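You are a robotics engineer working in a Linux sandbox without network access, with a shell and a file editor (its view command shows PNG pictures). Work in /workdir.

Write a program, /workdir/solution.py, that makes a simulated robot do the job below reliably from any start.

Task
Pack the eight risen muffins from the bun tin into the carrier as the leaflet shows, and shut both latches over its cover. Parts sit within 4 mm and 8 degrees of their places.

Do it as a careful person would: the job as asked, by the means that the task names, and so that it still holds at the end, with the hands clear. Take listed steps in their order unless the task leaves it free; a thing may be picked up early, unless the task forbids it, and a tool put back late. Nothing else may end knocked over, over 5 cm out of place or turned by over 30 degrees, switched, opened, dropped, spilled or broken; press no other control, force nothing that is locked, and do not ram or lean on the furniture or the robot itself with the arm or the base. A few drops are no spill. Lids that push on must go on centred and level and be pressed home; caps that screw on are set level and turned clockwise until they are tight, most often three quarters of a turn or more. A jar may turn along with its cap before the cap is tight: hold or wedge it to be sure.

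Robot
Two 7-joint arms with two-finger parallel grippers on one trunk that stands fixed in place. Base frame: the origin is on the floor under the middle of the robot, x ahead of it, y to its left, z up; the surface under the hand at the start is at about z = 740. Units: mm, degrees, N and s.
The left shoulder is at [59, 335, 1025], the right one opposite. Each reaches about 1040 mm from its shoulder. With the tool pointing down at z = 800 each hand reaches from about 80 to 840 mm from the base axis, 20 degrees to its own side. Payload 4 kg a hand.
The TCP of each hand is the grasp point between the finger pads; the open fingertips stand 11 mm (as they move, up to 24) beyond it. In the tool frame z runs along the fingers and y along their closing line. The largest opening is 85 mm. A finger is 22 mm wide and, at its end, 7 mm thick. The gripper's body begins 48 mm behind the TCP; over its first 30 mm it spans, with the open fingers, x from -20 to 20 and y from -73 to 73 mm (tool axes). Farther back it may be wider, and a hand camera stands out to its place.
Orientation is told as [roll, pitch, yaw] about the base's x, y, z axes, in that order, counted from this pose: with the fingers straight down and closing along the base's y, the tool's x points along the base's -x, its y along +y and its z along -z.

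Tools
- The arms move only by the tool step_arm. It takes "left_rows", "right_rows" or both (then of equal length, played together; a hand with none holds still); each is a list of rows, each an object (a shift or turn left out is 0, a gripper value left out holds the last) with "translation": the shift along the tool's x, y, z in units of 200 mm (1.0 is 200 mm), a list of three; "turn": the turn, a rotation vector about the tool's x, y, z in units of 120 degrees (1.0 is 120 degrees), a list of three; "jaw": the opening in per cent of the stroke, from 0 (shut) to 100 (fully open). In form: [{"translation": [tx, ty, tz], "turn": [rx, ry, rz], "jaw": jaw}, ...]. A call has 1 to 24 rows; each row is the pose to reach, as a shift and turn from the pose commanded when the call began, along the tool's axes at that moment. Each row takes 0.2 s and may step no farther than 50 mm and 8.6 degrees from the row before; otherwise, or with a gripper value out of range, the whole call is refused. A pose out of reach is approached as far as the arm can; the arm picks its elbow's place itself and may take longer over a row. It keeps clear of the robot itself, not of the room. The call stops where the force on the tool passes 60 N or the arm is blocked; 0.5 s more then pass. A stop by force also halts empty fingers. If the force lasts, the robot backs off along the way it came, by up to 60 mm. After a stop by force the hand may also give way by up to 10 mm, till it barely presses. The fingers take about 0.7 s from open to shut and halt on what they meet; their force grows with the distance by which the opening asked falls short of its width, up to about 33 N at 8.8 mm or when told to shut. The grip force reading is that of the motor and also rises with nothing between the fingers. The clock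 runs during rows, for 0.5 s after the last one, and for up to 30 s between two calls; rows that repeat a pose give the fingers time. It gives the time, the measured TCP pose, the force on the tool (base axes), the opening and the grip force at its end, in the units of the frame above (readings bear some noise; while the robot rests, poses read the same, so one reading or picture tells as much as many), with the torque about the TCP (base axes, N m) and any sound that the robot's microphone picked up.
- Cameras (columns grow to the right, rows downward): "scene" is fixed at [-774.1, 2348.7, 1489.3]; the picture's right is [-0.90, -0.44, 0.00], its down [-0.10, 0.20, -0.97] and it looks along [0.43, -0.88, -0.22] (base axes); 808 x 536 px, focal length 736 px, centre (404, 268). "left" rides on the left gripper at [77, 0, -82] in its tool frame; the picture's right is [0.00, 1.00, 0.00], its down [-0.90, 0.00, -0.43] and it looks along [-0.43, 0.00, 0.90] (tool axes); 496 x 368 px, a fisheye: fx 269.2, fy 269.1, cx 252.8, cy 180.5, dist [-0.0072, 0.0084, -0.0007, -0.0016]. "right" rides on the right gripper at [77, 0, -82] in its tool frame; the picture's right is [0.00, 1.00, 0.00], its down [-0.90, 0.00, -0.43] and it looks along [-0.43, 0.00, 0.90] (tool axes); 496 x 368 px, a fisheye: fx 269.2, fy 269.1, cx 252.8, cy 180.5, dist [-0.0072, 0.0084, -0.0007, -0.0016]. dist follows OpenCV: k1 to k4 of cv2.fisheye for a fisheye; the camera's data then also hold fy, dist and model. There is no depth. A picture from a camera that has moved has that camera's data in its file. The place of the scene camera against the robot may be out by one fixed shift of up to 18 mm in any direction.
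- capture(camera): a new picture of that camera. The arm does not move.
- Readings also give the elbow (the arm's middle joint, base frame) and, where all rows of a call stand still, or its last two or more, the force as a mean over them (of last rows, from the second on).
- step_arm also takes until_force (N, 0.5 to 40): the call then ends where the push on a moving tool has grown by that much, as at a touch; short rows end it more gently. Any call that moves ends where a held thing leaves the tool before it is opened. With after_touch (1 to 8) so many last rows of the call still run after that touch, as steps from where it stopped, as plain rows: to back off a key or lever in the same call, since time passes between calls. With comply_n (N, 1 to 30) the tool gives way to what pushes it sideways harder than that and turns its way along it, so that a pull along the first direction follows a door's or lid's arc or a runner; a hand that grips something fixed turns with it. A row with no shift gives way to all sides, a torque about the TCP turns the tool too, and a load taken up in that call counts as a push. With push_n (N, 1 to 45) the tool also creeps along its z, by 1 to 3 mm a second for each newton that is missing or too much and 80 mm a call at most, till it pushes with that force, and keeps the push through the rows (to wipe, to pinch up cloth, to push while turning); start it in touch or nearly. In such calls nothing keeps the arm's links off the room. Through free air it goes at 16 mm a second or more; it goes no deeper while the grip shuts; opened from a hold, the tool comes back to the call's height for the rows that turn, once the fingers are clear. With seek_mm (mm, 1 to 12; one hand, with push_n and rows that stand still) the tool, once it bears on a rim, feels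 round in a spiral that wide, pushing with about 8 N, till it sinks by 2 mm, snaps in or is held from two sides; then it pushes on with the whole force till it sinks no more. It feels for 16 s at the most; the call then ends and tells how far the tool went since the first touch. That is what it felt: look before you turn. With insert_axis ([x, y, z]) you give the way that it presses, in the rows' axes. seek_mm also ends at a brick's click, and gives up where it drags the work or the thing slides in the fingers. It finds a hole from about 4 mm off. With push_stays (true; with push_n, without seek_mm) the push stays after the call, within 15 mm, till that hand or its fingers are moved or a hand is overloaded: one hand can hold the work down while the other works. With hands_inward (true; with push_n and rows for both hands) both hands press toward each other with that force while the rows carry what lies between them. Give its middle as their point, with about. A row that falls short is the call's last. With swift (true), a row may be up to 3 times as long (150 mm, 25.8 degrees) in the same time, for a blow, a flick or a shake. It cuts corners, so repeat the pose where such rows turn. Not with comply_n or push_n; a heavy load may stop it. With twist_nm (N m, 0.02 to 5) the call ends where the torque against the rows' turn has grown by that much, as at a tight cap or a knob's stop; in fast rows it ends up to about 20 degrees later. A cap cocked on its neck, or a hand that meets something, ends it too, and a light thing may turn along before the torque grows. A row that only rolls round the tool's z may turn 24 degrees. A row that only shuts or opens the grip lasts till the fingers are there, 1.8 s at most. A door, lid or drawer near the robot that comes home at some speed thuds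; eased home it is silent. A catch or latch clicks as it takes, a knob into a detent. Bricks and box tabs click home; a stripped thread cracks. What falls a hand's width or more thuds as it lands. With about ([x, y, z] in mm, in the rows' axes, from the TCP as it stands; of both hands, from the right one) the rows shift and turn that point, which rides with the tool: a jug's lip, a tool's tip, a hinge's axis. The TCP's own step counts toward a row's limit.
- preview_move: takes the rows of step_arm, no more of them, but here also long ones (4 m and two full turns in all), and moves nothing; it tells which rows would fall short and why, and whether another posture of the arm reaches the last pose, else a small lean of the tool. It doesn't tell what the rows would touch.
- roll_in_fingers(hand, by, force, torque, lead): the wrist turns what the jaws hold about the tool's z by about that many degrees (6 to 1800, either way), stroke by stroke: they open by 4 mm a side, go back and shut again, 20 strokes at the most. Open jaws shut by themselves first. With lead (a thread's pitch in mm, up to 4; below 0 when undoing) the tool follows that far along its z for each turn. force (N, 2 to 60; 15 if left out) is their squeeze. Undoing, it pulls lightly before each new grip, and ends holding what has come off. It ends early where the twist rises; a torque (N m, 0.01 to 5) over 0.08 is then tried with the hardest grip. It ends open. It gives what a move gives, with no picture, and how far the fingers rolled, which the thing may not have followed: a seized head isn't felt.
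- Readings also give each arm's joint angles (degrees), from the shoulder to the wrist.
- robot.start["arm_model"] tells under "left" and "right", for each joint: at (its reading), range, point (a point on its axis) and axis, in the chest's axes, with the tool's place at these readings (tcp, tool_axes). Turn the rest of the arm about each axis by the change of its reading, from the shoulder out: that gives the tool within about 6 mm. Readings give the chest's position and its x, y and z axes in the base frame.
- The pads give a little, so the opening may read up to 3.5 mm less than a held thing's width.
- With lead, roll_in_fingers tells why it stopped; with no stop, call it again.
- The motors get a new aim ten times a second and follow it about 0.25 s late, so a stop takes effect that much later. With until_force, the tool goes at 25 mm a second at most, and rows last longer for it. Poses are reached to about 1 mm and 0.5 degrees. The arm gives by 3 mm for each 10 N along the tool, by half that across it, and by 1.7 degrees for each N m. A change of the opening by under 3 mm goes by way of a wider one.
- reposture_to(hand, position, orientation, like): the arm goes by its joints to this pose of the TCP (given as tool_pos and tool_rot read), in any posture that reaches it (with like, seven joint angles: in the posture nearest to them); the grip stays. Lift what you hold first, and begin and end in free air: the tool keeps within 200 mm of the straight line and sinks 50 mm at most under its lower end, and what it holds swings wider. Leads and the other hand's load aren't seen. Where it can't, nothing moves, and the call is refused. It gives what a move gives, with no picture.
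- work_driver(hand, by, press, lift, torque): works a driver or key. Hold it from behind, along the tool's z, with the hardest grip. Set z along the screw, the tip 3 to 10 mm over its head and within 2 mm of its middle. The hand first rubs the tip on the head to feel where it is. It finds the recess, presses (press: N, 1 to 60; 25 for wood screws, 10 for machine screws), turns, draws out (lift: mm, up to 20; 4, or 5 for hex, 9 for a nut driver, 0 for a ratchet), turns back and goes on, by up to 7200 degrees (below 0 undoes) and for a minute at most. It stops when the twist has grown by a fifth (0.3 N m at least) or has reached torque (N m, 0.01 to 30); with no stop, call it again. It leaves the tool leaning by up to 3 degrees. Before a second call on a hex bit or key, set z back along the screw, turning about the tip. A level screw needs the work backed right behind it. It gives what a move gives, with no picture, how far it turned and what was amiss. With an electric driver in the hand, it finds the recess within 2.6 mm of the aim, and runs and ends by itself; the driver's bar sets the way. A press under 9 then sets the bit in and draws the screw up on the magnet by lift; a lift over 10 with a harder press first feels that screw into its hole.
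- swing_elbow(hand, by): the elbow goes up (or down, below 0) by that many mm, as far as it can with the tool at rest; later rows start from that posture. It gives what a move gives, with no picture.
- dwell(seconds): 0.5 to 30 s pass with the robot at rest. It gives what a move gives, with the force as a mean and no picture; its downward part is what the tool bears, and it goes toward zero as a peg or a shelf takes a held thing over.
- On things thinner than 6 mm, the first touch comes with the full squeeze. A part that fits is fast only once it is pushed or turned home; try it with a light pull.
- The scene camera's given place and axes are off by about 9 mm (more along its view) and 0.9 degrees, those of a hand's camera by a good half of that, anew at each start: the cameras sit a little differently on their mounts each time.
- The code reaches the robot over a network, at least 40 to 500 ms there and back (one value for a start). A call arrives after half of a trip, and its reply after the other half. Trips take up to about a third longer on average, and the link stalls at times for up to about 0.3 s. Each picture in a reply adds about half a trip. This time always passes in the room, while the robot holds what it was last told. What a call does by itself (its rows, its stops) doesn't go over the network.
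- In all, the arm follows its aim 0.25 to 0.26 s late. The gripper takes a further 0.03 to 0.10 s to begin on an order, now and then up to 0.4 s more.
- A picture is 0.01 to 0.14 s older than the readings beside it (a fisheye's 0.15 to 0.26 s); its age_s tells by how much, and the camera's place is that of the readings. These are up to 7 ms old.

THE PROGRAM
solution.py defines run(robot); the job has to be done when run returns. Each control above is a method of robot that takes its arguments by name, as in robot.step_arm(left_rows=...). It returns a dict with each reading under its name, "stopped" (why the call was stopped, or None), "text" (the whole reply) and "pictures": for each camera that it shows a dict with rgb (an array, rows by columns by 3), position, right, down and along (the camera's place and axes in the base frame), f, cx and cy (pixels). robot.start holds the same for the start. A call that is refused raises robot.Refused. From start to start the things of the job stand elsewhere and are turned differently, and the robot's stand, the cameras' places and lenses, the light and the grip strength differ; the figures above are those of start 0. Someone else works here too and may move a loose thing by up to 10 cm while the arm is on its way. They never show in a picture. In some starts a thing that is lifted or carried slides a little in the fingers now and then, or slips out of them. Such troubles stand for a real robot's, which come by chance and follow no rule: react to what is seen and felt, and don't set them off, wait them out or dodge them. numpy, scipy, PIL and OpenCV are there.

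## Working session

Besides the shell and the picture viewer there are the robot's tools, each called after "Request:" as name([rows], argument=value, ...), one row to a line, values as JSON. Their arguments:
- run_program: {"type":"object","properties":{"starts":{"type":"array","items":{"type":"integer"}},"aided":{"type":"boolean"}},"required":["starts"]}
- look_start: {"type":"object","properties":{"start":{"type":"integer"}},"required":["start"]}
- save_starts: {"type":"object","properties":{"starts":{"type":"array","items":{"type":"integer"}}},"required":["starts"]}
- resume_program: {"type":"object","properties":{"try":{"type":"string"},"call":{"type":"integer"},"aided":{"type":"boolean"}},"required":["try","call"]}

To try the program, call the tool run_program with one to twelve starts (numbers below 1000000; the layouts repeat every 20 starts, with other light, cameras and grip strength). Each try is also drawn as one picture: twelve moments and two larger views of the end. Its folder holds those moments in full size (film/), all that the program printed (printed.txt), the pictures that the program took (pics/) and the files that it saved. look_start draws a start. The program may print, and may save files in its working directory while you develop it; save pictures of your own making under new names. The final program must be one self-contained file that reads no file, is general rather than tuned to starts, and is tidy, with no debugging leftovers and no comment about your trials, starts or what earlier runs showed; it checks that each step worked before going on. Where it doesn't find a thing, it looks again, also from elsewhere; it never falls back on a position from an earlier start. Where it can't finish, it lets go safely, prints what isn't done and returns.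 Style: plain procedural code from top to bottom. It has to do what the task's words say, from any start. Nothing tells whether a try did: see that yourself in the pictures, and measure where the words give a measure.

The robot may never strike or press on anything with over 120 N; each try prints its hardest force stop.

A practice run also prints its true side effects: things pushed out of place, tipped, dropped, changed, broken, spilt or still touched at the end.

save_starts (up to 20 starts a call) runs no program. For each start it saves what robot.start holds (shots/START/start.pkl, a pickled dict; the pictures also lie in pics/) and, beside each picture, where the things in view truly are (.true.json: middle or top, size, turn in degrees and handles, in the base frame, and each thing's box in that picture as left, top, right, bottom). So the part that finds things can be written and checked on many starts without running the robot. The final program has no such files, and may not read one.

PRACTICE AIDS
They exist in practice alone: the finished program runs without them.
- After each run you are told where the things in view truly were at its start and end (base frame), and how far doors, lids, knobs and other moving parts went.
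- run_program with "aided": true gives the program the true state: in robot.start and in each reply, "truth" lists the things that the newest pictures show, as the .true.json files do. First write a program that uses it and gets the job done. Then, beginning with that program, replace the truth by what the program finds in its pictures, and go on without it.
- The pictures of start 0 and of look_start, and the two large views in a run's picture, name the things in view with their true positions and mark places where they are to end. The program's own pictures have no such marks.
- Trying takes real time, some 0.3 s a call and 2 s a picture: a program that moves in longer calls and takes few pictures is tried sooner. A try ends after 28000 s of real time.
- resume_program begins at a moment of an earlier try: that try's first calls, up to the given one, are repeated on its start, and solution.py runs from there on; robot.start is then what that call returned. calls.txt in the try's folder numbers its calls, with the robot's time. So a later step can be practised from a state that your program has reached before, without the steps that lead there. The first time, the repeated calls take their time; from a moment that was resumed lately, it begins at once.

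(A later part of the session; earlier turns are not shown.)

```bash
cd /workdir; cat src/head.py src/vision.py
```

```text
"""Pack eight risen muffins into the two-deck carrier, put its cover on and shut both latches.

The right hand does all the work and finds everything with its own camera.
A tool pose is (x, y, z, roll, pitch, yaw). The pose of a thing is the middle of its foot,
its yaw, and its tilts about x and y. Millimetres and degrees throughout.
"""
import itertools
import types

import cv2
import numpy as np
from scipy.optimize import least_squares
from scipy.spatial.transform import Rotation

TABLE = 740.0
UP = np.array([0.0, 0.0, 1.0])
SHOULDER = np.array([59.0, -335.0, 1025.0])
CAMERA = np.array([77.0, 0.0, -82.0])
COLOURS = ('yellow', 'red', 'pink', 'green')
DECKS = {'flat deck': 3.5, 'legged deck': 50.0}  # height of the plate

S = types.SimpleNamespace()  # what is known of the robot and the room


# ---------------------------------------------------------------- geometry

def wrap(angle, period=360.0):
    return (angle + period / 2) % period - period / 2


def raised(pose, dz):
    return pose + [0, 0, dz, 0, 0, 0]


def rot(pose):
    """Axes of the tool at a tool pose, as columns."""
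    return Rotation.from_euler('xyz', pose[3:], degrees=True).as_matrix() * [-1, 1, -1]


def turned(q):
    """Axes of a thing at its pose, as columns."""
    return cv2.Rodrigues(np.radians([q[4], q[5], 0.0]))[0] @ cv2.Rodrigues(np.radians([0.0, 0.0, q[3]]))[0]


def put(points, q):
    return np.asarray(points) @ turned(q).T + q[:3]


def frame(place, axes):
    return np.block([[axes, place[:3, None]], [np.zeros(3), 1]])


def thing_pose(matrix):
    normal = matrix[:3, 2]
    tilt = np.cross(UP, normal) / np.sinc(np.arccos(min(normal[2], 1)) / np.pi)
    level = cv2.Rodrigues(tilt)[0].T @ matrix[:3, :3]
    return np.r_[matrix[:3, 3], np.degrees([np.arctan2(level[1, 0], level[0, 0]), *tilt[:2]])]


def tool_pose(matrix, near):
    """The tool pose of a frame, its yaw counted within half a turn of a nearby pose."""
    angles = Rotation.from_matrix(matrix[:3, :3] * [-1, 1, -1]).as_euler('xyz', degrees=True)
    return np.r_[matrix[:3, 3], near[3:] + wrap(angles - near[3:])]


def around(q, distance):
    return q[0] - distance, q[0] + distance, q[1] - distance, q[1] + distance


def apart(a, b):
    return np.hypot(a[0] - b[0], a[1] - b[1])


def slab(half_u, half_v, corner, *heights):
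    a = np.radians([90 * k + d for k in range(4) for d in (0.01, 22.5, 45, 67.5, 89.99)])
    u = np.sign(np.cos(a)) * (half_u - corner) + corner * np.cos(a)
    v = np.sign(np.sin(a)) * (half_v - corner) + corner * np.sin(a)
    return np.vstack([np.c_[u, v, np.full(len(a), z)] for z in heights])


def lathe(*profile):
    a = np.radians(np.arange(0, 360, 10))
    return np.vstack([np.c_[r * np.cos(a), r * np.sin(a), np.full(len(a), z)] for r, z in profile])


def fingertip(gap):
    """How far the fingertips stand beyond the TCP."""
    return np.interp(gap, [0, 13, 34, 53, 59, 85], [23.9, 24.3, 23.1, 20.3, 19.2, 10.9])


# ---------------------------------------------------------------- camera and colours

def camera(view, mount=None):
    """Place and axes of the hand camera, corrected by the error of its mount."""
    mount = S.mount if mount is None else mount
    return view['position'] + mount[:3] @ view['axes'], cv2.Rodrigues(np.radians(mount[3:]))[0] @ view['axes']


def project(view, points, mount=None):
    centre, axes = camera(view, mount)
    q = (points - centre) @ axes.T
    r = np.hypot(q[..., 0], q[..., 1]) + 1e-9
    t = np.minimum(np.arctan2(r, q[..., 2]), 1.4)
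    s = t * np.polyval([*view['dist'][::-1], 1], t * t) / r
    return np.stack([view['cx'] + view['f'] * s * q[..., 0], view['cy'] + view['fy'] * s * q[..., 1]], -1)


def sample(image, pixels):
    pixels = pixels.astype(np.float32)
    return cv2.remap(image, pixels[..., 0], pixels[..., 1], cv2.INTER_LINEAR)


def without(view, points, grow=3):
    """The view with all that lies behind the hull of these points marked as not seen."""
    points = np.vstack([points, (points[::3, None] + points[::4]).reshape(-1, 3) / 2])
    hull, seen = cv2.convexHull(project(view, points).astype(np.int32)), view['seen'].copy()
    cv2.fillConvexPoly(seen, hull, 0)
    cv2.polylines(seen, [hull], True, 0, 2 * grow)
    return dict(view, seen=seen)


def make_view(picture, pose, gap):
    u, _, vt = np.linalg.svd(np.array([picture['right'], picture['down'], picture['along']]))
    view = dict(picture, axes=u @ vt, position=np.array(picture['position'], float), pose=pose, masks={},
                rgb=picture['rgb'].astype(np.float32), seen=np.zeros(picture['rgb'].shape[:2], np.float32))
    view['seen'][4:-30, 8:-8] = 1
    end = fingertip(gap)
    for side in (-1, 1):
        for xs, ys, zs in (((-12, 12), (gap / 2, gap / 2 + 8), (end - 40, end)),
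                           ((-14, 14), (gap / 2, gap / 2 + 22), (end - 65, end - 37)),
                           ((-20, 20), (15, gap / 4 + 52), (-78, end - 60))):
            box = np.array([[x, side * y, z] for x in xs for y in ys for z in zs])
            view = without(view, pose[:3] + box @ rot(pose).T)
    return view


def balance(views):
    """Gains that bring the wooden table to a fixed colour, whatever the light."""
    pixels = np.concatenate([view['rgb'][20:200:3, 100:400:3].reshape(-1, 3) for view in views]) + 1
    wood = (pixels[:, 0] > 1.3 * pixels[:, 2]) & (pixels[:, 0] > 1.05 * pixels[:, 1]) & (pixels.sum(1) > 80)
    return (np.array([170, 135, 88]) / np.median(pixels[wood], 0)).astype(np.float32)


def is_colour(rgb, colour):
    r, g, b = np.moveaxis(rgb * S.gain + 2, -1, 0)
    warm, cold = np.log(r / g), np.log(b / g)
    if colour == 'teal':
        return (warm < -0.25) & (cold > -0.4) & (cold < 0.15) & (g > 15)
    if colour == 'green':
        return (warm < 0.06) & (cold < -0.55) & (g > 30)
    if colour == 'yellow':
        return (warm > 0.07) & (warm < 0.55) & (cold < -0.8) & (g > 40)
    if colour == 'red':
        return (warm > 0.8) & (cold < 0.1) & (r > 50)
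    if colour == 'pink':
        return (warm > 0.34) & (warm < 0.85) & (cold > np.clip(0.35 - warm, -0.27, -0.1)) & (r > 60)
    if colour == 'grey':
        return (warm > -0.4) & (warm < 0.15) & (cold > -0.2) & (g < 130)
    return (np.abs(warm - 0.02) < 0.15) & (cold > -0.27) & (cold < 0.05) & (g > 70)


def mask(view, colour):
    if colour not in view['masks']:
        view['masks'][colour] = np.float32(is_colour(cv2.GaussianBlur(view['rgb'], (3, 3), 0.7), colour))
    return view['masks'][colour]


def share(views, colour, points):
    """How much of what is seen at these points has the colour; None if they are out of sight."""
    pixels = [project(view, points[None]) for view in views]
    seen = [sample(view['seen'], at) for view, at in zip(views, pixels)]
    if np.sum(seen) < len(points) / 2:
        return None
    return np.sum([w * sample(mask(view, colour), at) for view, at, w in zip(views, pixels, seen)]) / np.sum(seen)


# ---------------------------------------------------------------- coarse search by templates

def layers(name, u, v):
    """Template of a thing, seen from above: (colour, height, where it is, where it is not, weight)."""
    if name == 'leaflet':
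        v, foot = np.abs(v), (u > 0) & (u < 40)
        return [('white', 3, foot & (v < 205), (u < 0) & (u > -20) & (v < 205), 0.6),
                ('white', 3, foot & (v < 205) & (v > 150), foot & (v > 222) & (v < 260), 0.4)]
    u, v = np.abs(u), np.abs(v)
    square, r = np.maximum(u, v), np.hypot(u, v)
    if name == 'base':
        return [('teal', 14, (square > 82) & (square < 93) & (r < 122), (square > 99) & (square < 111), 0.75),
                ('white', 15, (u > 106) & (u < 127) & (v < 17), (v > 106) & (v < 127) & (u < 17), 0.25)]
    if name in DECKS:
        return [('white', DECKS[name], (square < 75) & (square > 62), (square > 81) & (square < 92), 0.7),
                ('teal', DECKS[name] + 24, r < 7, (r > 16) & (r < 30), 0.3)]
    if name == 'cover':
        return [('teal', 118, (u < 45) & (v < 6), ((u > 53) | (v > 13)) & (u < 66) & (v < 28), 1.0)]
    if name == 'tin':
        return [('grey', 14, (square > 98) & (square < 111), (square > 120) & (square < 133), 1.0)]
    return [(name, 25, r < 22, (r > 31) & (r < 38), 1.0)]


TEMPLATES = {  # half the width, the size of a cell, the yaws to try
    'leaflet': (270, 5, range(-24, 25, 3)), 'tin': (190, 5, range(0, 90, 3)),
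    'base': (160, 3, range(0, 180, 3)), 'cover': (72, 3, range(0, 180, 3)),
    **dict.fromkeys(DECKS, (132, 3, range(0, 90, 3))), **dict.fromkeys(COLOURS, (39, 3, [0]))}


def chart(views, colour, grid, z):
    """Map of a colour on a level plane: 1 where it is seen, -1 where it is not, 0 where unknown."""
    points = np.dstack([grid, np.full(grid.shape[:2], z)])
    total, weight = np.zeros(grid.shape[:2], np.float32), np.full(grid.shape[:2], 0.003, np.float32)
    for view in views:
        pixels, ray = project(view, points), points - camera(view)[0]
        w = sample(view['seen'], pixels) * np.float32(ray[..., 2] ** 2 / np.sum(ray * ray, -1)) ** 3
        total += w * (2 * sample(mask(view, colour), pixels) - 1)
        weight += w
    return total / weight


def search(name, views, area, foot=TABLE, least=0.64):
    """Poses, best first, at which a thing's template matches in an area (x0, x1, y0, y1)."""
    half, cell, yaws = TEMPLATES[name]
    half //= cell
    xs, ys = (np.arange(a - half * cell, b + (half + 1) * cell, cell) for a, b in (area[:2], area[2:]))
    grid = np.stack(np.meshgrid(xs, ys), -1)
    x, y = np.meshgrid(*[np.arange(-half, half + 1) * cell] * 2)
    charts = [chart(views, colour, grid, foot + z) for colour, z, *_ in layers(name, x, y)]
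    scores = []
    for a in np.radians(yaws):
        parts = layers(name, x * np.cos(a) + y * np.sin(a), y * np.cos(a) - x * np.sin(a))
        kernels = [np.float32(w / 2 * (on / on.sum() - off / off.sum())) for _, _, on, off, w in parts]
        scores.append(sum(cv2.matchTemplate(found, kernel, cv2.TM_CCORR) for found, kernel in zip(charts, kernels)))
    best, turn, grid = np.max(scores, 0), np.argmax(scores, 0), grid[half:-half, half:-half]
    matches = []
    while best.max() > least:
        i = np.unravel_index(best.argmax(), best.shape)
        S.scores.append(best[i])  #dev
        matches.append(np.array([*grid[i], foot, yaws[turn[i]], 0.0, 0.0]))
        best[np.linalg.norm(grid - grid[i], axis=-1) < (45 if name in COLOURS else 140)] = -2
    return matches


def is_sunken(views, q):
    """A sunken muffin has a dark crater where a risen one has its dome."""
    middle, ring = put(lathe((2, 22), (5, 22)), q), put(lathe((19, 23), (21, 23)), q)
    ratios = []
    for view in views:
        pixels = [project(view, points[None]) for points in (middle, ring)]
        if min(sample(view['seen'], at).mean() for at in pixels) > 0.7:
            ratios.append(np.divide(*[np.median(sample(view['rgb'], at).max(-1)) + 1 for at in pixels]))
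    S.ratio = ratios  #dev
    return bool(ratios) and np.median(ratios) < 0.7


# ---------------------------------------------------------------- fine fit of outlines

OUTLINES = {  # colour, and the points whose hull is seen in that colour
    'base': ('teal', np.vstack([slab(94.8, 94.8, 20, 0, 15.5), slab(86, 86, 8, 23)])),
    'flat deck': ('white', slab(77.75, 77.75, 6, 0, 3.5)),
    'legged deck': ('white', slab(77.75, 77.75, 6, 48, 50)),
    'cover': ('teal', slab(47.2, 7.4, 1, 90, 121)),
    **{colour: (colour, lathe((26.7, 22), (24, 26), (18, 30), (8, 33))) for colour in COLOURS}}


def edges(view, name, q, reach):
    """Look for the outline within reach (pixels) of where the pose puts it.

    Gives the points of the shape, the pixels found for them, their normals, and all its points in sight."""
    colour, shape = OUTLINES[name]
    rays = put(shape, q) - camera(view)[0]
    plane = np.linalg.svd(rays.mean(0)[None])[2]
    flat = np.float32(1000 * (rays @ plane[1:].T) / (rays @ plane[:1].T))
    hull = cv2.convexHull(flat, returnPoints=False).ravel()
    a, b = shape[hull], shape[np.roll(hull, -1)]
    length = np.linalg.norm(b - a, axis=1) + 1e-9
    ends = np.cumsum(length)
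    at = np.arange(0.5, ends[-1], 3.0 if ends[-1] > 300 else 1.5)
    k = np.searchsorted(ends, at)
    along = (b - a)[k] / length[k, None]
    points = b[k] - along * (ends[k] - at)[:, None]
    pixels = project(view, put(points, q))
    tangent = project(view, put(points + 0.1 * along, q)) - pixels
    tangent /= np.linalg.norm(tangent, axis=1)[:, None] + 1e-9
    normal = tangent[:, ::-1] * [1, -1]
    normal *= np.sign(np.sum(normal * (pixels - project(view, put(shape.mean(0), q))), 1))[:, None]
    if name == 'cover':  # the handle is an arch
        points[:, 2] = np.maximum(points[:, 2], 111 * (np.abs(points[:, 0]) < 36))
        pixels = project(view, put(points, q))
    steps = np.arange(-reach - 2.5, reach + 2.6, 0.5)
    across = pixels[:, None] + normal[:, None] * steps[:, None]
    profile = sum(sample(view['rgb'], across + shift * tangent[:, None]) for shift in (-1, 0, 1)) / 3
    slope = cv2.GaussianBlur(np.linalg.norm((profile[:, :-2] - profile[:, 2:]) * S.gain, axis=-1), (5, 1), 1.0)
    inside = is_colour(profile, colour)
    hazy = 0.3 if colour == 'white' else 0.0  # through the cover, what lies beyond a deck looks white too
    merit = inside[:, :-10] * np.where(inside[:, 10:], hazy, 1.0) * slope[:, 4:-4]
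    rows, best = np.arange(len(points)), merit.argmax(1) + 4
    before, peak, after = (slope[rows, best + d] for d in (-1, 0, 1))
    offset = steps[best + 1] + 0.25 * (before - after) / np.minimum(before - 2 * peak + after, -1e-6)
    in_sight = sample(view['seen'], across)[rows, np.where(merit.max(1) > 0, best + 1, len(steps) // 2)] > 0.99
    good = in_sight & (merit.max(1) > 4) & (peak >= before) & (peak >= after)
    return points[good], (pixels + normal * offset[:, None])[good], normal[good], points[in_sight]


def fit(name, q, views, slack, reaches=(9, 5, 3, 2), calibrate=False):
    """Fit a pose to the outlines in the views; gives it with the share of the visible outline that matches.

    Slack tells how freely each of its six values may change. To calibrate, the camera's mount is fitted too."""
    q0, mount0 = np.array(q, float), S.mount
    slack = np.diag(slack) if np.ndim(slack) == 1 else slack
    give = np.r_[slack, 0 * slack][:, slack.any(0)]
    if calibrate:
        give = np.c_[give, np.diag([0, 0, 0, 0, 0, 0, 5, 5, 5, 0.6, 0.6, 0.6])[:, 6:]]

    def unpack(x):
        return np.split(np.r_[q0, mount0] + give @ x, 2)

    def misses(x):
        q, mount = unpack(x)
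        gaps = [np.sum((project(view, put(points, q), mount) - pixels) * normal, 1)
                for view, (points, pixels, normal, _) in zip(views, found)]
        if name in COLOURS:  # the fringe of the paper case makes a muffin's size uncertain
            gaps = [gap - gap.sum() / (len(gap) + 3) for gap in gaps]
        return np.concatenate(gaps)

    x = np.zeros(give.shape[1])
    for reach in reaches:
        found = [edges(view, name, q, reach) for view in views]
        x = least_squares(lambda x: np.r_[reach / 10 * np.arcsinh(misses(x) * 10 / reach), x], x, max_nfev=12).x
        q, S.mount = unpack(x)
    matched = np.vstack([each[0] for each in found])[np.abs(misses(x)) < 1.5]
    in_sight = np.vstack([each[3] for each in found])
    support = len(matched) / max(len(in_sight), 30)
    if name in DECKS or name == 'base':  # a square shifted along two of its sides still matches on those
        hits, chances = (np.bincount(abs(p[:, 0]) > abs(p[:, 1]), minlength=2) for p in (matched, in_sight))
        support = min(support, *((hits + 3) / (chances + 4)))
    return q, support


def pivoting(q, spot, turns):
    """Slack for a fit that lets a thing turn about a spot; turns are pairs of an axis and an angle."""
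    return [angle * np.r_[np.radians(np.cross(axis, q[:3] - spot)), axis[2], axis[:2]] for axis, angle in turns]


def locate(name, q, views, foot=TABLE):
    """Fit a loose part as standing level on this foot or, if that matches much better, as propped up on something."""
    top = [0, 0, 26 if name in COLOURS else OUTLINES[name][1][:, 2].max()]
    spot, turn, tilt, leans = put(top, q), 5, 10, [(0, 0)]
    if name == 'cover':
        leans += [(-25, 0), (25, 0)]
    if name in COLOURS:  # a muffin's tilt shows only in several views
        turn, tilt = 0, 20 * (len(views) > 2)
        leans += [(45 * np.cos(a), 45 * np.sin(a)) for a in np.radians(range(0, 360, 60)) if tilt]
    best = fit(name, np.r_[spot[:2], foot, q[3], 0, 0], views, [10, 10, 0, turn, 0, 0], (16, 12, 7, 4, 2))
    least = max(best[1] + 0.15, 0.6)
    for lean in leans if least < 1 else []:
        axes = turned(q) @ turned([0, 0, 0, 0, *lean])
        start = thing_pose(frame(spot - axes @ top, axes))
        slack = [*np.eye(6)[:3] * 15, *pivoting(start, spot, zip(np.eye(3), (tilt, tilt, turn)))]
        found, support = fit(name, start, views, np.array(slack).T, (30, 20, 12, 7, 4, 2))
        if support > least and found[2] > TABLE - 3:
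            best, least = (found, support), support
    return best


def find(name, views, area):
    """Search an area for a part, also higher up, for it may lie on something; gives its pose and support."""
    fits = [(None, 0)]
    for lift in (0, 25, 50, 75):
        for q in search(name, views, area, TABLE + lift, 0.3 if name in COLOURS else 0.5)[:2]:
            fits.append(locate(name, q, views))
            if fits[-1][1] > 0.7:
                return fits[-1]
    return max(fits, key=lambda each: each[1])
```

```bash
cd /workdir; cat src/motion.py src/job.py src/devtail.py
```

```text
# ---------------------------------------------------------------- reach and room

SOLIDS = {  # upright blocks: half length, half width, the radius that rounds them out, height
    'base': [(75, 75, 20, 23), (131, 22, 0, 22)], 'tin': [(114, 114, 0, 16)], 'leaflet': [(100, 212, 0, 268)],
    'flat deck': [(78, 78, 0, 12), (0, 0, 8, 32)], 'legged deck': [(78, 78, 0, 58), (0, 0, 8, 78)],
    'cover': [(94, 94, 0, 90), (47, 8, 0, 122)],
    **dict.fromkeys(COLOURS + ('sunken',), [(0, 0, 27, 26), (0, 0, 20, 33)])}
NEAR, FAR = 272.0, 702.0  # how far the wrist can be from the shoulder


def wrist(pose):
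    return pose[:3] - 309.5 * rot(pose)[:, 2] - SHOULDER


def bearing(vector):
    return np.degrees(np.arctan2(vector[1], vector[0]))


def winding(pose):
    """About where the last joint stands at this pose."""
    return 150 + pose[5] - bearing(wrist(pose))


def reachable(pose, twist=140):
    return NEAR <= np.linalg.norm(wrist(pose)) <= FAR and abs(winding(pose)) < twist


def within_reach(pose):
    """The pose, shifted toward or away from the shoulder as far as the arm needs."""
    w = wrist(pose)
    out = np.hypot(w[0], w[1])
    allowed = np.clip(out, np.sqrt(max(NEAR ** 2 - w[2] ** 2, 190 ** 2)), np.sqrt(FAR ** 2 - w[2] ** 2))
    return pose + np.r_[w[:2] * (allowed / out - 1), 0, 0, 0, 0]


def hand_balls(gap):
    """The hand as balls (x, y, z, radius) in the tool frame."""
    end = fingertip(gap)
    balls = [(0, 0, -100, 42), (0, 0, -155, 45), (0, 0, -230, 48), (0, 0, -310, 55), (77, 0, -98, 22), (50, 0, -115, 25)]
    for side in (-1, 1):
        balls += [(x, side * (gap / 2 + 3.5), end - z, 3.5) for x in (-7.5, 7.5) for z in (3.5, 16, 30)]
        balls += [(0, side * (gap / 2 + 11), end - 50, 14), (0, side * (gap / 4 + 33), -62, 20)]
    return np.array(balls, float)


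def outside(a, b):
    return np.hypot(np.maximum(a, 0), np.maximum(b, 0)) + np.minimum(np.maximum(a, b), 0)


def clearance(poses, balls, things):
    """For each tool pose (rows), how far the balls stay from each of the things (columns)."""
    points = np.array([pose[:3] + balls[:, :3] @ rot(pose).T for pose in poses])
    gaps = []
    for thing in things:
        u, v, z = np.moveaxis((points - thing.q[:3]) @ turned(thing.q), -1, 0)
        if thing.name == 'leaflet':  # it leans back from its front edge
            u = u - 0.5 * z - 100
        blocks = [outside(outside(np.abs(u) - a, np.abs(v) - b) - r, z - top) for a, b, r, top in SOLIDS[thing.name]]
        gaps.append((np.min(blocks, 0) - balls[:, 3]).min(1))
    return np.array(gaps).reshape(-1, len(poses)).T


def crowding(poses, gap, things):
    """A cost for each tool pose that grows as the hand comes close to things."""
    wanted = np.array([30 if thing.name == 'leaflet' else 12 for thing in things])
    return np.sum(np.maximum(1 - clearance(poses, hand_balls(gap), things) / wanted, 0) ** 2, 1) * 4


# ---------------------------------------------------------------- moving

def measured():
    pose = np.r_[S.reply['right_tool_pos'], S.reply['right_tool_rot']]
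    return np.r_[pose[:3], S.aim[3:] + wrap(pose[3:] - S.aim[3:])]


def line(a, b, step=40.0):
    count = np.ceil(max(np.linalg.norm(b[:3] - a[:3]) / step, np.abs(b[3:] - a[3:]).sum() / 8, 1))
    return list(np.linspace(a, b, int(count) + 1)[1:])


def rows_for(start, way, **more):
    axes = rot(start)
    return [{'translation': (axes.T @ (pose - start)[:3] / 200).tolist(),
             'turn': (Rotation.from_matrix(axes.T @ rot(pose)).as_rotvec(degrees=True) / 120).tolist(), **more}
            for pose in way]


def follow(way, gap=None, **guard):
    """Take the hand through these poses; false if it was stopped or fell short."""
    jaw = {} if gap is None else {'jaw': gap / 0.85}
    while way:
        start, part, way = S.aim, way[:24], way[24:]
        S.reply = S.robot.step_arm(right_rows=rows_for(start, part, **jaw), **guard)
        S.aim = part[-1]
        if S.reply['stopped'] or 'out of reach' in S.reply['text']:
            if 'as much as was asked' not in S.reply['text']: log('stop', S.reply['stopped'] or 'out of reach', measured(), S.reply['right_joint angles'])  #dev
            path = np.vstack([np.linspace(a, b, 20) for a, b in zip([start] + part, part)])
            misses = np.linalg.norm(path[:, :3] - S.reply['right_tool_pos'], axis=1)
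            S.aim = path[misses.argmin()]
            if misses.min() > 4:
                S.aim = measured()
            return False
        S.error += 0.2 * (S.aim - measured() - S.error)
    return True


def move(goal, gap=None, step=40.0, rest=2, **guard):
    return follow(line(S.aim, goal, step) + [goal] * rest, gap, **guard)


def set_gap(gap):
    return follow([S.aim] * 3, gap)


def feel_to(goal, step, force):
    """Go gently to a pose, making up for the arm's steady error; false if something was touched."""
    return follow(line(S.aim, goal + S.error, step), until_force=force)


def straighten(pose):
    """Bring the arm to this pose, near where it is, in an easy posture with the elbow up."""
    easy = np.array([bearing(wrist(pose)) - 30, 30, -40, 90, 20, 65, winding(pose)])
    before = np.r_[S.reply['right_joint angles'], S.reply['time_s']]  #dev
    S.reply = S.robot.reposture_to(hand='right', position=pose[:3].tolist(), orientation=wrap(pose[3:]).tolist(),
                                   like=easy.tolist())
    if S.reply['time_s'] - before[7] > 4: log('straighten', before.round(), np.r_[S.reply['right_joint angles'], S.reply['time_s']].round())  #dev
    S.aim, S.error = pose, np.zeros(6)


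def hand_and_load():
    """The hand as it is now, and the foot of what it holds, as balls in the tool frame."""
    balls = hand_balls(S.reply['right_finger_gap'])
    if not S.held:
        return balls
    a, b, r, _ = SOLIDS[S.held.name][0]
    foot = np.array([(u, v, 0, 1) for u in np.linspace(-a - r, a + r, 7) for v in np.linspace(-b - r, b + r, 7)])
    return np.vstack([balls, foot @ S.grasp.T * [1, 1, 1, 0]])


def in_free_air(pose):
    """The pose, raised as far as the hand and its load need to stay well away from everything."""
    while pose[2] < 1130 and np.any(clearance([within_reach(pose)], hand_and_load(), S.things) < 25):
        pose = raised(pose, 10)
    return pose


def route(goal):
    """Up, across and down to the goal, just high enough for the hand and its load to clear everything."""
    balls = hand_and_load()
    height = max(S.aim[2], goal[2], 0 if S.held else 905)
    while True:
        start, end = raised(S.aim, height - S.aim[2]), raised(goal, height - goal[2])
        across = [within_reach(pose) for pose in [start] + line(start, end, 33)]
        if height > 1130 or np.all(clearance(across, balls, S.things) > 14):
            break
        height += 8
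    stops = [S.aim] + [within_reach(pose) for pose in line(S.aim, start, 25)] + across
    stops += [within_reach(pose) for pose in line(end, goal, 25)]
    return [pose for a, b in zip(stops, stops[1:]) for pose in line(a, b, 45)]


def travel(goal, gap=None):
    """Go to a pose over everything that stands in the way; false if the load was lost."""
    for _ in range(3):
        way = route(goal)
        arrived = follow(way + way[-1:] * (2 if S.held else 0), gap)
        if S.held and not holding():
            return False
        if not arrived:
            move(within_reach(raised(S.aim, 40)))
        if not (arrived and S.held):
            straighten(within_reach(S.aim))
        if arrived:
            return True
    raise RuntimeError('the arm cannot get through')


def holding():
    return S.reply['right_finger_gap'] > (50.3 if S.held.name in COLOURS else 10)


def look():
    return make_view(S.robot.capture(camera='right')['pictures']['right'], measured(), S.reply['right_finger_gap'])


def look_from(place, pitch, yaw):
    """Take a picture with the camera at about this place."""
    pose = np.array([*place, 0.0, pitch, yaw])
    pose[:3] -= rot(pose) @ CAMERA
    travel(in_free_air(pose), 85)
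    return look()


def get_ready():
    """Park the left hand out of the way and bring the right one over the work."""
    poses = {}
    for hand, side in (('left', -1), ('right', 1)):
        pose = np.r_[S.reply[hand + '_tool_pos'], S.reply[hand + '_tool_rot']]
        heading = bearing(pose[:3] * [1, side, 1] - SHOULDER)
        pose[5] += side * 360 * round((S.reply[hand + '_joint angles'][6] - 165 + heading - side * pose[5]) / 360)
        poses[hand] = pose
    way = [poses['left']] + line(poses['left'], np.array([260, 560, 1080, 0, 0, np.clip(poses['left'][5], 90, 300)]))
    for i in range(0, len(way) - 1, 21):
        S.reply = S.robot.step_arm(left_rows=rows_for(way[i], way[i + 1:i + 22]))
    if np.linalg.norm(S.reply['left_tool_pos'] - way[-1][:3]) > 60:
        raise RuntimeError('the left hand cannot be parked')
    S.aim = poses['right']
    move(np.array([430, -200, 1060, 0, 10, np.clip(S.aim[5], -280, -60)]), 85, rest=0)


# ---------------------------------------------------------------- keeping track of things

STEPS = [  # the leaflet's steps: part, and its place in the base (u along the latches, v across, height)
    [('flat deck', 0, 0, 3.5)],
    [('yellow', -40, 40, 6.7), ('yellow', 40, -40, 6.7), ('red', 40, 40, 6.7), ('red', -40, -40, 6.7)],
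    [('legged deck', 0, 0, 6.7)],
    [('pink', -40, 40, 56.5), ('pink', 40, -40, 56.5), ('green', 40, 40, 56.5), ('green', -40, -40, 56.5)],
    [('cover', 0, 0, 16.0)]]
TOPS = ('legged deck', 'cover')  # the parts that go over muffins
PERIOD = {'base': 180, 'cover': 180, **dict.fromkeys(DECKS, 90)}  # turns that leave a part looking the same
SURVEY = [((480, 110, 1170), 22, -80), ((330, 170, 1170), 22, -135), ((480, -100, 1190), 18, -170),
          ((330, -330, 1200), 18, -180), ((470, -590, 1190), 18, -215), ((350, -600, 1190), 15, -260)]
WORKSPACE = (130, 800, -900, 480)


def add(name, q, packed=False):
    S.things.append(types.SimpleNamespace(name=name, q=q, packed=packed))
    return S.things[-1]


def known(name, packed):
    return [thing for thing in S.things if thing.name == name and thing.packed == packed]


def forget(things):
    S.things = [thing for thing in S.things if not any(thing is other for other in things)]


def base_pose():
    return known('base', True)[0].q


def within(q, thing_q, half):
    return np.abs((q[:3] - thing_q[:3]) @ turned(thing_q))[:2].max() < half


def body(thing):
    """Points whose hull holds the thing."""
    return put(np.vstack([slab(a + r, b + r, r, 0, top) for a, b, r, top in SOLIDS[thing.name][:1]]), thing.q)


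def unobstructed(views, things):
    for thing in things:
        views = [without(view, body(thing)) for view in views]
    return views


def turned_like(q, name, yaw):
    """The same pose of a part, with its yaw told as near to this one as its symmetry allows."""
    return np.r_[q[:3], yaw + (wrap(q[3] - yaw, PERIOD[name]) if name in PERIOD else 0), q[4:]]


def seat(part):
    """Where a part belongs. The decks have play: legs go by their sockets, muffins by deck and base alike."""
    name, u, v, z = part
    below = [deck for deck in S.things if deck.name in DECKS and deck.packed and deck.name != name]
    q = base_pose()
    if below and name != 'cover':
        deck = turned_like(max(below, key=lambda deck: deck.q[2]).q, 'flat deck', q[3])
        q = (q + deck) / 2 if name in COLOURS else deck
    q = np.r_[q[:2], TABLE, q[3], 0, 0]
    return np.r_[put([u, v, z], q), q[3:]]


def landmark():
    """The part of the carrier that is best seen from above."""
    return (known('legged deck', True) or known('base', True))[0]


def shift_carrier(q):
    """Note that the landmark, and with it all that is packed, stands at this pose."""
    old = landmark().q
    change = frame(q, turned(q)) @ np.linalg.inv(frame(old, turned(old)))
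    for thing in S.things:
        if thing.packed:
            thing.q = thing_pose(change @ frame(thing.q, turned(thing.q)))


def landmark_views(views):
    """The views without the parts that stand over the landmark; the cover is clear."""
    mark = landmark()
    level = mark.q[2] + DECKS.get(mark.name, 0) - 20
    return unobstructed(views, [thing for thing in S.things if thing is not mark and thing.q[2] > level
                                and thing.name in COLOURS + ('legged deck',) and within(thing.q, mark.q, 95)])


def muffins_show(view):
    """Whether one of the upper muffins is seen right where it should be; glare on the cover may hide the others."""
    shares = [share([view], thing.name, put(lathe((19, 28)), thing.q))
              for thing in known('pink', True) + known('green', True)]
    log('  muffins show', np.array(shares, float).round(2).tolist())  #dev
    return any(found is not None and found > 0.8 for found in shares)


def track_carrier(views, slack=4.0, least=0.4):
    """Bring the carrier's pose up to date; false if it is not where it was."""
    mark = landmark()
    hazy = S.held is not None and S.held.name == 'cover'
    if hazy and S.held.q[2] > mark.q[2] + DECKS[mark.name] and not any(muffins_show(view) for view in views):
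        return False
    q, support = fit(mark.name, mark.q, landmark_views(views), [slack, slack, 0, slack / 2, 0, 0], (6, 4, 2))
    log('track', mark.name, (q - mark.q)[[0, 1, 3]], support)  #dev
    if support > 0.4:
        shift_carrier(q)
    return support > least or hazy


def find_carrier(views):
    """Look for the carrier, where it was or nearby."""
    if track_carrier(views):
        return True
    mark = landmark()
    for q in search(mark.name, views, around(mark.q, 150), mark.q[2], 0.35)[:1]:
        q, support = fit(mark.name, turned_like(q, mark.name, mark.q[3]), views, [10, 10, 0, 5, 0, 0])
        log('refind', q, support)  #dev
        if support > 0.2:
            shift_carrier(q)
            return track_carrier(views)
    return False


def in_tin(q):
    return any(within(q, tin.q, 100) for tin in known('tin', False))


def ground(name, q):
    """The height at which a loose part stands if nothing props it up."""
    return TABLE + (3 if name in COLOURS and in_tin(q) else 0)


def survey(attempt):
    """Look over the whole table, from other places at each attempt, and note what stands on it."""
    shift = np.array([(0, 0, 0), (90, 90, -20), (-50, -110, -40), (100, -90, 0)][attempt % 4])
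    views = [look_from(place + shift, pitch, yaw) for place, pitch, yaw in SURVEY]
    if S.gain is None:
        S.gain = balance(views)
    note_things(views)
    return views


def note_things(views):
    """Note the leaflet and the tin and, once the camera is calibrated, the parts that are not packed."""
    for name, area in (('leaflet', (480, 840, -500, 150)), ('tin', WORKSPACE)):
        for q in search(name, views, area, least=0.55)[:1]:
            forget(known(name, False))
            add(name, q)
    carrier = [thing for thing in S.things if thing.packed]
    if not carrier:
        return
    for name in ('legged deck', 'flat deck', 'cover'):
< truncated lines 363-515 >
...(f'no grip reaches the {name}')
    return best[1]


def pick(thing, pitch, yaw):
    """Look at the thing closely and grip it; false if it is not there or the grip comes to nothing."""
    name, q = thing.name, thing.q
    _, opening, closed, _ = GRIPS[name]
    grip = grip_pose(name, q, pitch, yaw, floor_at(q))
    views = []
    unsure = name == 'cover' or q[2] != ground(name, q)  # height and tilt show best from two sides
    for side in (-70, 70) if unsure else (0,):
        travel(in_free_air(grip + np.r_[side * rot(grip)[:2, 1], max(110, 905 - grip[2]), 0, 0, 0]), 85)
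        views.append(look())
    q, support = locate(name, q, views, ground(name, q))
    if support < 0.45 or (name in COLOURS and is_sunken(views, q)):
        log('not there', name, support)  #dev
        return False
    if not move(raised(grip_pose(name, q, pitch, yaw, floor_at(q)), 35), opening):
        return False
    views.append(look())
    q = locate(name, q, views, ground(name, q))[0]
    log('pick', name, (pitch, int(yaw)), q - thing.q, 'propped' if q[2] != thing.q[2] else '')  #dev
    if fit(name, q, views[-1:], [1, 1, 0, 0, 0, 0], (3, 2))[1] < 0.4:  # moved since the first look
        log('not there any more', name)  #dev
        return False
    check(name, q)  #dev
    grip = grip_pose(name, q, pitch, yaw + (wrap(q[3] - thing.q[3]) if name == 'cover' else 0), floor_at(q))
    if not (feel_to(raised(grip, 22), 5, 4) and feel_to(grip, 4, 4)):
        if measured()[2] > grip[2] + 3:
            return False
        move(raised(S.aim, 1.5), rest=0)
    set_gap(closed)
    S.held, S.picked = thing, measured()
    S.grasp = np.linalg.inv(frame(S.picked, rot(S.picked))) @ frame(q, turned(q))
    S.grasp[1, 3] -= (S.grasp @ [0, 0, GRIPS[name][0], 1])[1]  # the fingers have centred it
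    forget([thing])
    return holding()


def held_pose(pose):
    return thing_pose(frame(pose, rot(pose)) @ S.grasp)


def pose_to_put(place, near):
    """The tool pose, turned about as the given one, that puts the held part in this place."""
    q = turned_like(place, S.held.name, held_pose(near)[3])
    return tool_pose(frame(q, turned(q)) @ np.linalg.inv(S.grasp), near)


def measure_grasp(view):
    """See how the part lies in the fingers now, for it may have slid."""
    name, axes, q = S.held.name, rot(view['pose']), held_pose(view['pose'])
    spot = put([0, 0, GRIPS[name][0]], q)
    shifts = [4 * UP, axes[:, 0] * (0.7 if name in COLOURS else 3), axes[:, 1] * 0.4]
    pivots = [(axes[:, 1], 1.5), (UP, 3), (axes[:, 0], 0.5)] if name in DECKS else []
    slack = [np.r_[shift, 0, 0, 0] for shift in shifts] + pivoting(q, spot, pivots)
    found, support = fit(name, q, [view], np.array(slack).T, (16, 9, 5, 3, 2))
    log('grasp', (found - q)[:3] @ axes, (found - q)[3:], support)  #dev
    if support > 0.35 and (name in DECKS or np.linalg.norm((found - q)[:3]) > 2.5):
        S.grasp = np.linalg.inv(frame(view['pose'], axes)) @ frame(found, turned(found))
    S.held.q = held_pose(view['pose'])
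    check(name, S.held.q)  #dev


def beside_load(view):
    """The view without what the held part hides; the cover is clear but for its handle."""
    return without(view, put(OUTLINES['cover'][1], S.held.q) if S.held.name == 'cover' else body(S.held))


def seek_carrier():
    """With a part in the hand, look for the carrier from higher up and from both sides."""
    middle, views = raised(S.aim, max(1000 - S.aim[2], 0)), []
    aside = np.r_[rot(middle)[:, 1] * (230 if S.held.name in DECKS else 90), 0, 0, 0]
    for side in (-1, 1):
        if not travel(in_free_air(middle + side * aside)):
            return False
        view = look()
        S.held.q = held_pose(view['pose'])
        views.append(beside_load(view))
    return find_carrier(views)


def line_up(part, near):
    """Measure the held part and the carrier in one picture; gives the tool pose that seats it, if all is in place."""
    view = look()
    measure_grasp(view)
    if track_carrier([beside_load(view)], 4.0 if part[0] in COLOURS else 1.0, least=0.2):
        return pose_to_put(seat(part), near)
    return None


def set_in(part, goal):
    """Carry the held part to its place and lower it in; true once it is down and let go."""
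    high, low, rim, lowest = HOVERS[part[0]]
    for attempt, nudge in enumerate(((0, 0), (0, 0), (2, 0), (-2, 0), (0, 2), (0, -2))):
        if not travel(raised(pose_to_put(seat(part), goal), high)):
            return False
        seated = line_up(part, goal)
        if seated is not None:
            feel_to(raised(seated, high - 6), 3, 3) and feel_to(raised(seated, low), 5, 3)
            follow([S.aim] * 2)
            seated = line_up(part, goal) if holding() else None
        if seated is None:
            if not (holding() and seek_carrier()):
                return False
            continue
        aim = seated + S.error + np.r_[rot(seated)[:2, :2] @ nudge, 0, 0, 0, 0]
        heights = np.r_[low - 3:rim + 3:-3, rim + 3:rim - 2:-1, rim - 2:3:-3, 3:lowest - 1:-1]
        touched = not follow([raised(aim, height) for height in heights], until_force=2.5)
        if not holding():
            return False
        log('touch', part[0], measured() - seated, touched)  #dev
        short = 2.8 + 0.8 * attempt if part[0] in COLOURS else 4  # a muffin held askew touches down early
        if not touched or measured()[2] < seated[2] + short:
            let_go(touched)
            return True
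        move(raised(S.aim, seated[2] + high - S.aim[2]), step=8, rest=0)
    return False


def let_go(pushing):
    """Ease off any push, open the fingers and draw them straight up."""
    if pushing:
        move(raised(S.aim, 0.7), rest=0)
    S.held.q, S.held.packed = held_pose(measured()), False
    S.things.append(S.held)
    set_gap(GRIPS[S.held.name][3])
    S.held = None
    move(within_reach(raised(S.aim, 45)), step=15, rest=0)


def put_down(pose):
    """Set a part that is still held down at this tool pose, and empty the hand."""
    if holding() and travel(raised(pose, 25)):
        feel_to(raised(pose, 10), 4, 3) and feel_to(raised(pose, -15), 1.5, 3)
    let_go(holding())


def on_muffins(thing):
    """Whether a deck or the cover has fallen onto the muffins in the carrier."""
    return thing.name in TOPS and apart(thing.q, base_pose()) < (260 if thing.q[2] > TABLE else 165)


def transfer(part):
    """Bring one part to its place, or first back to the table if it lies on muffins; true once it is set in."""
    name = part[0]
    loose = known(name, False)
    if not loose:
        return False
    thing = min(loose, key=lambda thing: apart(thing.q, seat(part)))
    home, fallen = S.homes.setdefault(name, thing.q), on_muffins(thing)
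    place = home if fallen else seat(part)
    pitch, pick_yaw, end_yaw = plan(thing, place)
    goal = np.r_[place[:3], 0, pitch, end_yaw]
    if pick(thing, pitch, pick_yaw) and not fallen and set_in(part, goal):
        thing.packed = name in COLOURS
        return True
    if S.held:
        put_down(pose_to_put(home, goal) if fallen else S.picked)
    return False


def pack(step, missing):
    """Do what is missing of one step of the leaflet and check it; after a mishap, look at everything anew and go on."""
    name = STEPS[step][0][0]
    for attempt in range(10):
        went_well = all(transfer(part) for part in missing)
        missing = inspect(STEPS[step])
        if not missing:
            return
        if not went_well:
            survey(attempt)
            if name in TOPS and any(not on_muffins(thing) for thing in known(name, False)):
                pack(step - 1, [])  # a fall may have shifted the muffins
    raise RuntimeError('could not seat: ' + ', '.join(part[0] for part in missing))


# ---------------------------------------------------------------- latches

def latch_pose(side, stance, opening, off=0.0):
    """The tool pose at which the side of the shut fingers bears on a latch that stands open by this angle.

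    The stance is the tool's roll, its lean away from the cover, its yaw, and how far the fingers
    reach below the tip of the open latch. With off, the fingers stay that far from it."""
    roll, lean, yaw, overlap = stance
    outward, a = side * turned(base_pose())[:, 0], np.radians(opening)
    facing = np.sign(np.cos(np.radians(yaw - bearing(outward))))
    lean, overlap = max(lean, np.interp(opening, [15, 60], [8, 0])), np.interp(opening, [20, 65], [11, overlap])
    pose = np.r_[0, 0, 0, roll, facing * lean, yaw]
    radius = off + 100.3 + 33 * np.sin(a) + 1.5 * np.cos(a) - overlap * np.tan(np.clip(a, 0, np.radians(lean)))
    edge = base_pose()[:3] + radius * outward + (7 + 33 * np.cos(a) - overlap) * UP
    return np.r_[edge - rot(pose) @ [11 * facing, 0, 24], pose[3:]]


def plan_latch(side):
    """Choose the stance for pushing a latch shut."""
    heading, best = bearing(side * turned(base_pose())[:, 0]), (np.inf, None)
    others = [thing for thing in S.things if thing.name != 'base']
    for roll, lean, yaw, overlap in itertools.product(
            range(-50, 51, 10), range(0, 26, 5), np.arange(heading % 180 - 540, 90, 180), (11, 7, 3.5)):
        stance = (roll, lean, yaw, overlap)
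        cost = (abs(roll) + lean) / 20 + (11 - overlap) / 8 + 3 * (abs(wrap(yaw - heading)) < 90)
        if cost > best[0] or overlap + 22 * np.sin(np.radians(lean)) + 7 * np.sin(np.radians(abs(roll))) > 18:
            continue
        poses = [latch_pose(side, stance, *state) for state in ((65, 5), (30, 0), (0, 0))]
        if all(reachable(pose, 165) for pose in poses + [raised(poses[0], 40)]):
            cost += crowding(poses, 0, others).max() * 2
            best = min(best, (cost, stance), key=lambda choice: choice[0])
    S.cost = best[0]  #dev
    if best[1] is None:
        raise RuntimeError('a latch is out of reach')
    return best[1]


def seen_open(view, side):
    """An open latch shows white where a shut one leaves the table or the tin in sight."""
    points = np.array([(side * u, v, 7 + (u - 100) * 0.47) for u in range(116, 128, 2) for v in range(-15, 16, 3)])
    white = share([view], 'white', put(points, base_pose()))
    log('latch white', side, white)  #dev
    return white is None or white > 0.7


def push_latch(side, attempt):
    """Swing one latch up against the cover with the shut fingers; true if it clicked."""
    overview()
    stance = plan_latch(side)
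    log('latch', side, np.round(stance))  #dev
    away = np.r_[side * turned(base_pose())[:, 0], 0, 0, 0]
    start = latch_pose(side, stance, 65, (5, 8, 3.5, 11)[attempt])
    above = raised(start + 30 * np.tan(np.radians(stance[1])) * away, 30)
    travel(raised(above, 110), 0)
    if attempt == 0 and not seen_open(look(), side):  # the carrier has been moved
        return False
    clicked = False
    if move(above, until_force=6) and feel_to((2 * above + start) / 3, 3, 4):
        feel_to(start, 3, 4)
    log('latch start', measured() - start, S.reply['right_ft_force'])  #dev
    if measured()[2] < start[2] + stance[3] - 2:
        for openings in [range(65, 13, -3), [12, 10], [8], [6], [4], [2], [0], [-2]]:
            free = follow([latch_pose(side, stance, opening) + S.error for opening in openings], until_force=6)
            clicked = 'click' in S.reply['text']
            if clicked or not free:
                break
        log('latch end', openings[-1], clicked, S.reply['right_ft_force'])  #dev
        move(S.aim + 5 * away, step=5, rest=0)
    move(within_reach(raised(S.aim, 110)), step=25, rest=0)
    return clicked


def look_at_latch(side):
    """A picture from straight above a latch, with the camera on the outer side of the hand."""
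    place = put([side * 125, 0, 280], base_pose())
    easy = bearing(place - SHOULDER) - 150
    return look_from(place, 12, easy + np.clip(wrap(bearing(base_pose()[:3] - place) - easy), -130, 130))


def shut_latches():
    """Push each latch until it has clicked and is no longer seen open."""
    sides = {1, -1}
    for attempt in range(4):
        sides = {side for side in sides if not push_latch(side, attempt)}
        sides |= {side for side in {1, -1} - sides if seen_open(look_at_latch(side), side)}
        if not sides:
            return
    raise RuntimeError('a latch does not shut')


# ---------------------------------------------------------------- the job

def run(robot):
    S.robot, S.reply = robot, robot.start
    S.mount, S.error = np.zeros(6), np.zeros(6)  # of the camera on the hand, and of the arm against its aim
    S.gain, S.things, S.homes, S.held, S.aim = None, [], {}, None, None
    to_do = ['flat deck', 'lower muffins', 'legged deck', 'upper muffins', 'cover', 'latches']
    try:
        get_ready()
        calibrate()
        for step, parts in enumerate(STEPS):
            pack(step, parts)
            to_do.pop(0)
        shut_latches()
        print('Done: the muffins are packed and both latches are shut.')
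    except (RuntimeError, ValueError, robot.Refused) as trouble:
        print(f'Stopped ({trouble}). Not done: {", ".join(to_do)}.')
    try:
        if S.held:
            put_down(S.picked)
        if S.aim is not None:
            move(within_reach(raised(S.aim, max(1050 - S.aim[2], 0))), 85)
    except (RuntimeError, ValueError, robot.Refused) as trouble:
        print(f'The hand could not be drawn clear ({trouble}).')


import pickle, traceback
np.set_printoptions(suppress=True, linewidth=250, precision=1)
S.scores = []
S.n = 0
S.truth = None
LOUD = ('stop', 'straighten', 'not there', 'refind', 'inspect rejects', 'error')
def log(*a):
    t = ' '.join('%.2f' % x if isinstance(x, float) else str(x) for x in a)
    with open('log.txt', 'a') as f: f.write('%6.1f #%d %s\n' % (S.reply['time_s'], S.n - 1, t))
NM = {'base': 'carrier base', 'cover': 'carrier cover'}
def check(name, q):
    T = [t for t in S.truth or [] if t['name'] == NM.get(name, name if 'deck' in name else f'small {name} muffin')]
    if T:
        t = min(T, key=lambda t: apart(q, t['centre']))
        c = put([0, 0, t['size'][2] / 2], q)
        log('   truth', name, (c - t['centre']) @ rot(S.aim), wrap(q[3] - t['yaw'], PERIOD[name]) if name in PERIOD else '', 'tilt', t.get('tilt'), np.hypot(*q[4:]))
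LIMIT = 2000
def look():
    if S.reply['time_s'] > LIMIT: raise RuntimeError('dev time limit')
    r = S.robot.capture(camera='right'); pic = r['pictures']['right']; S.truth = r.get('truth')
    with open('shots.pks', 'ab') as f:
        pickle.dump(dict(pic=pic, pose=measured(), gap=S.reply['right_finger_gap'], truth=S.truth, mount=S.mount, gain=S.gain, things=S.things, held=S.held,
                         grasp=getattr(S, 'grasp', None), joints=S.reply['right_joint angles'], time=S.reply['time_s']), f)
    S.n += 1
    return make_view(pic, measured(), S.reply['right_finger_gap'])
_run = run
def run(robot):
    try: _run(robot)
    except Exception:
        log('error', traceback.format_exc()); print(traceback.format_exc()[-600:])
```

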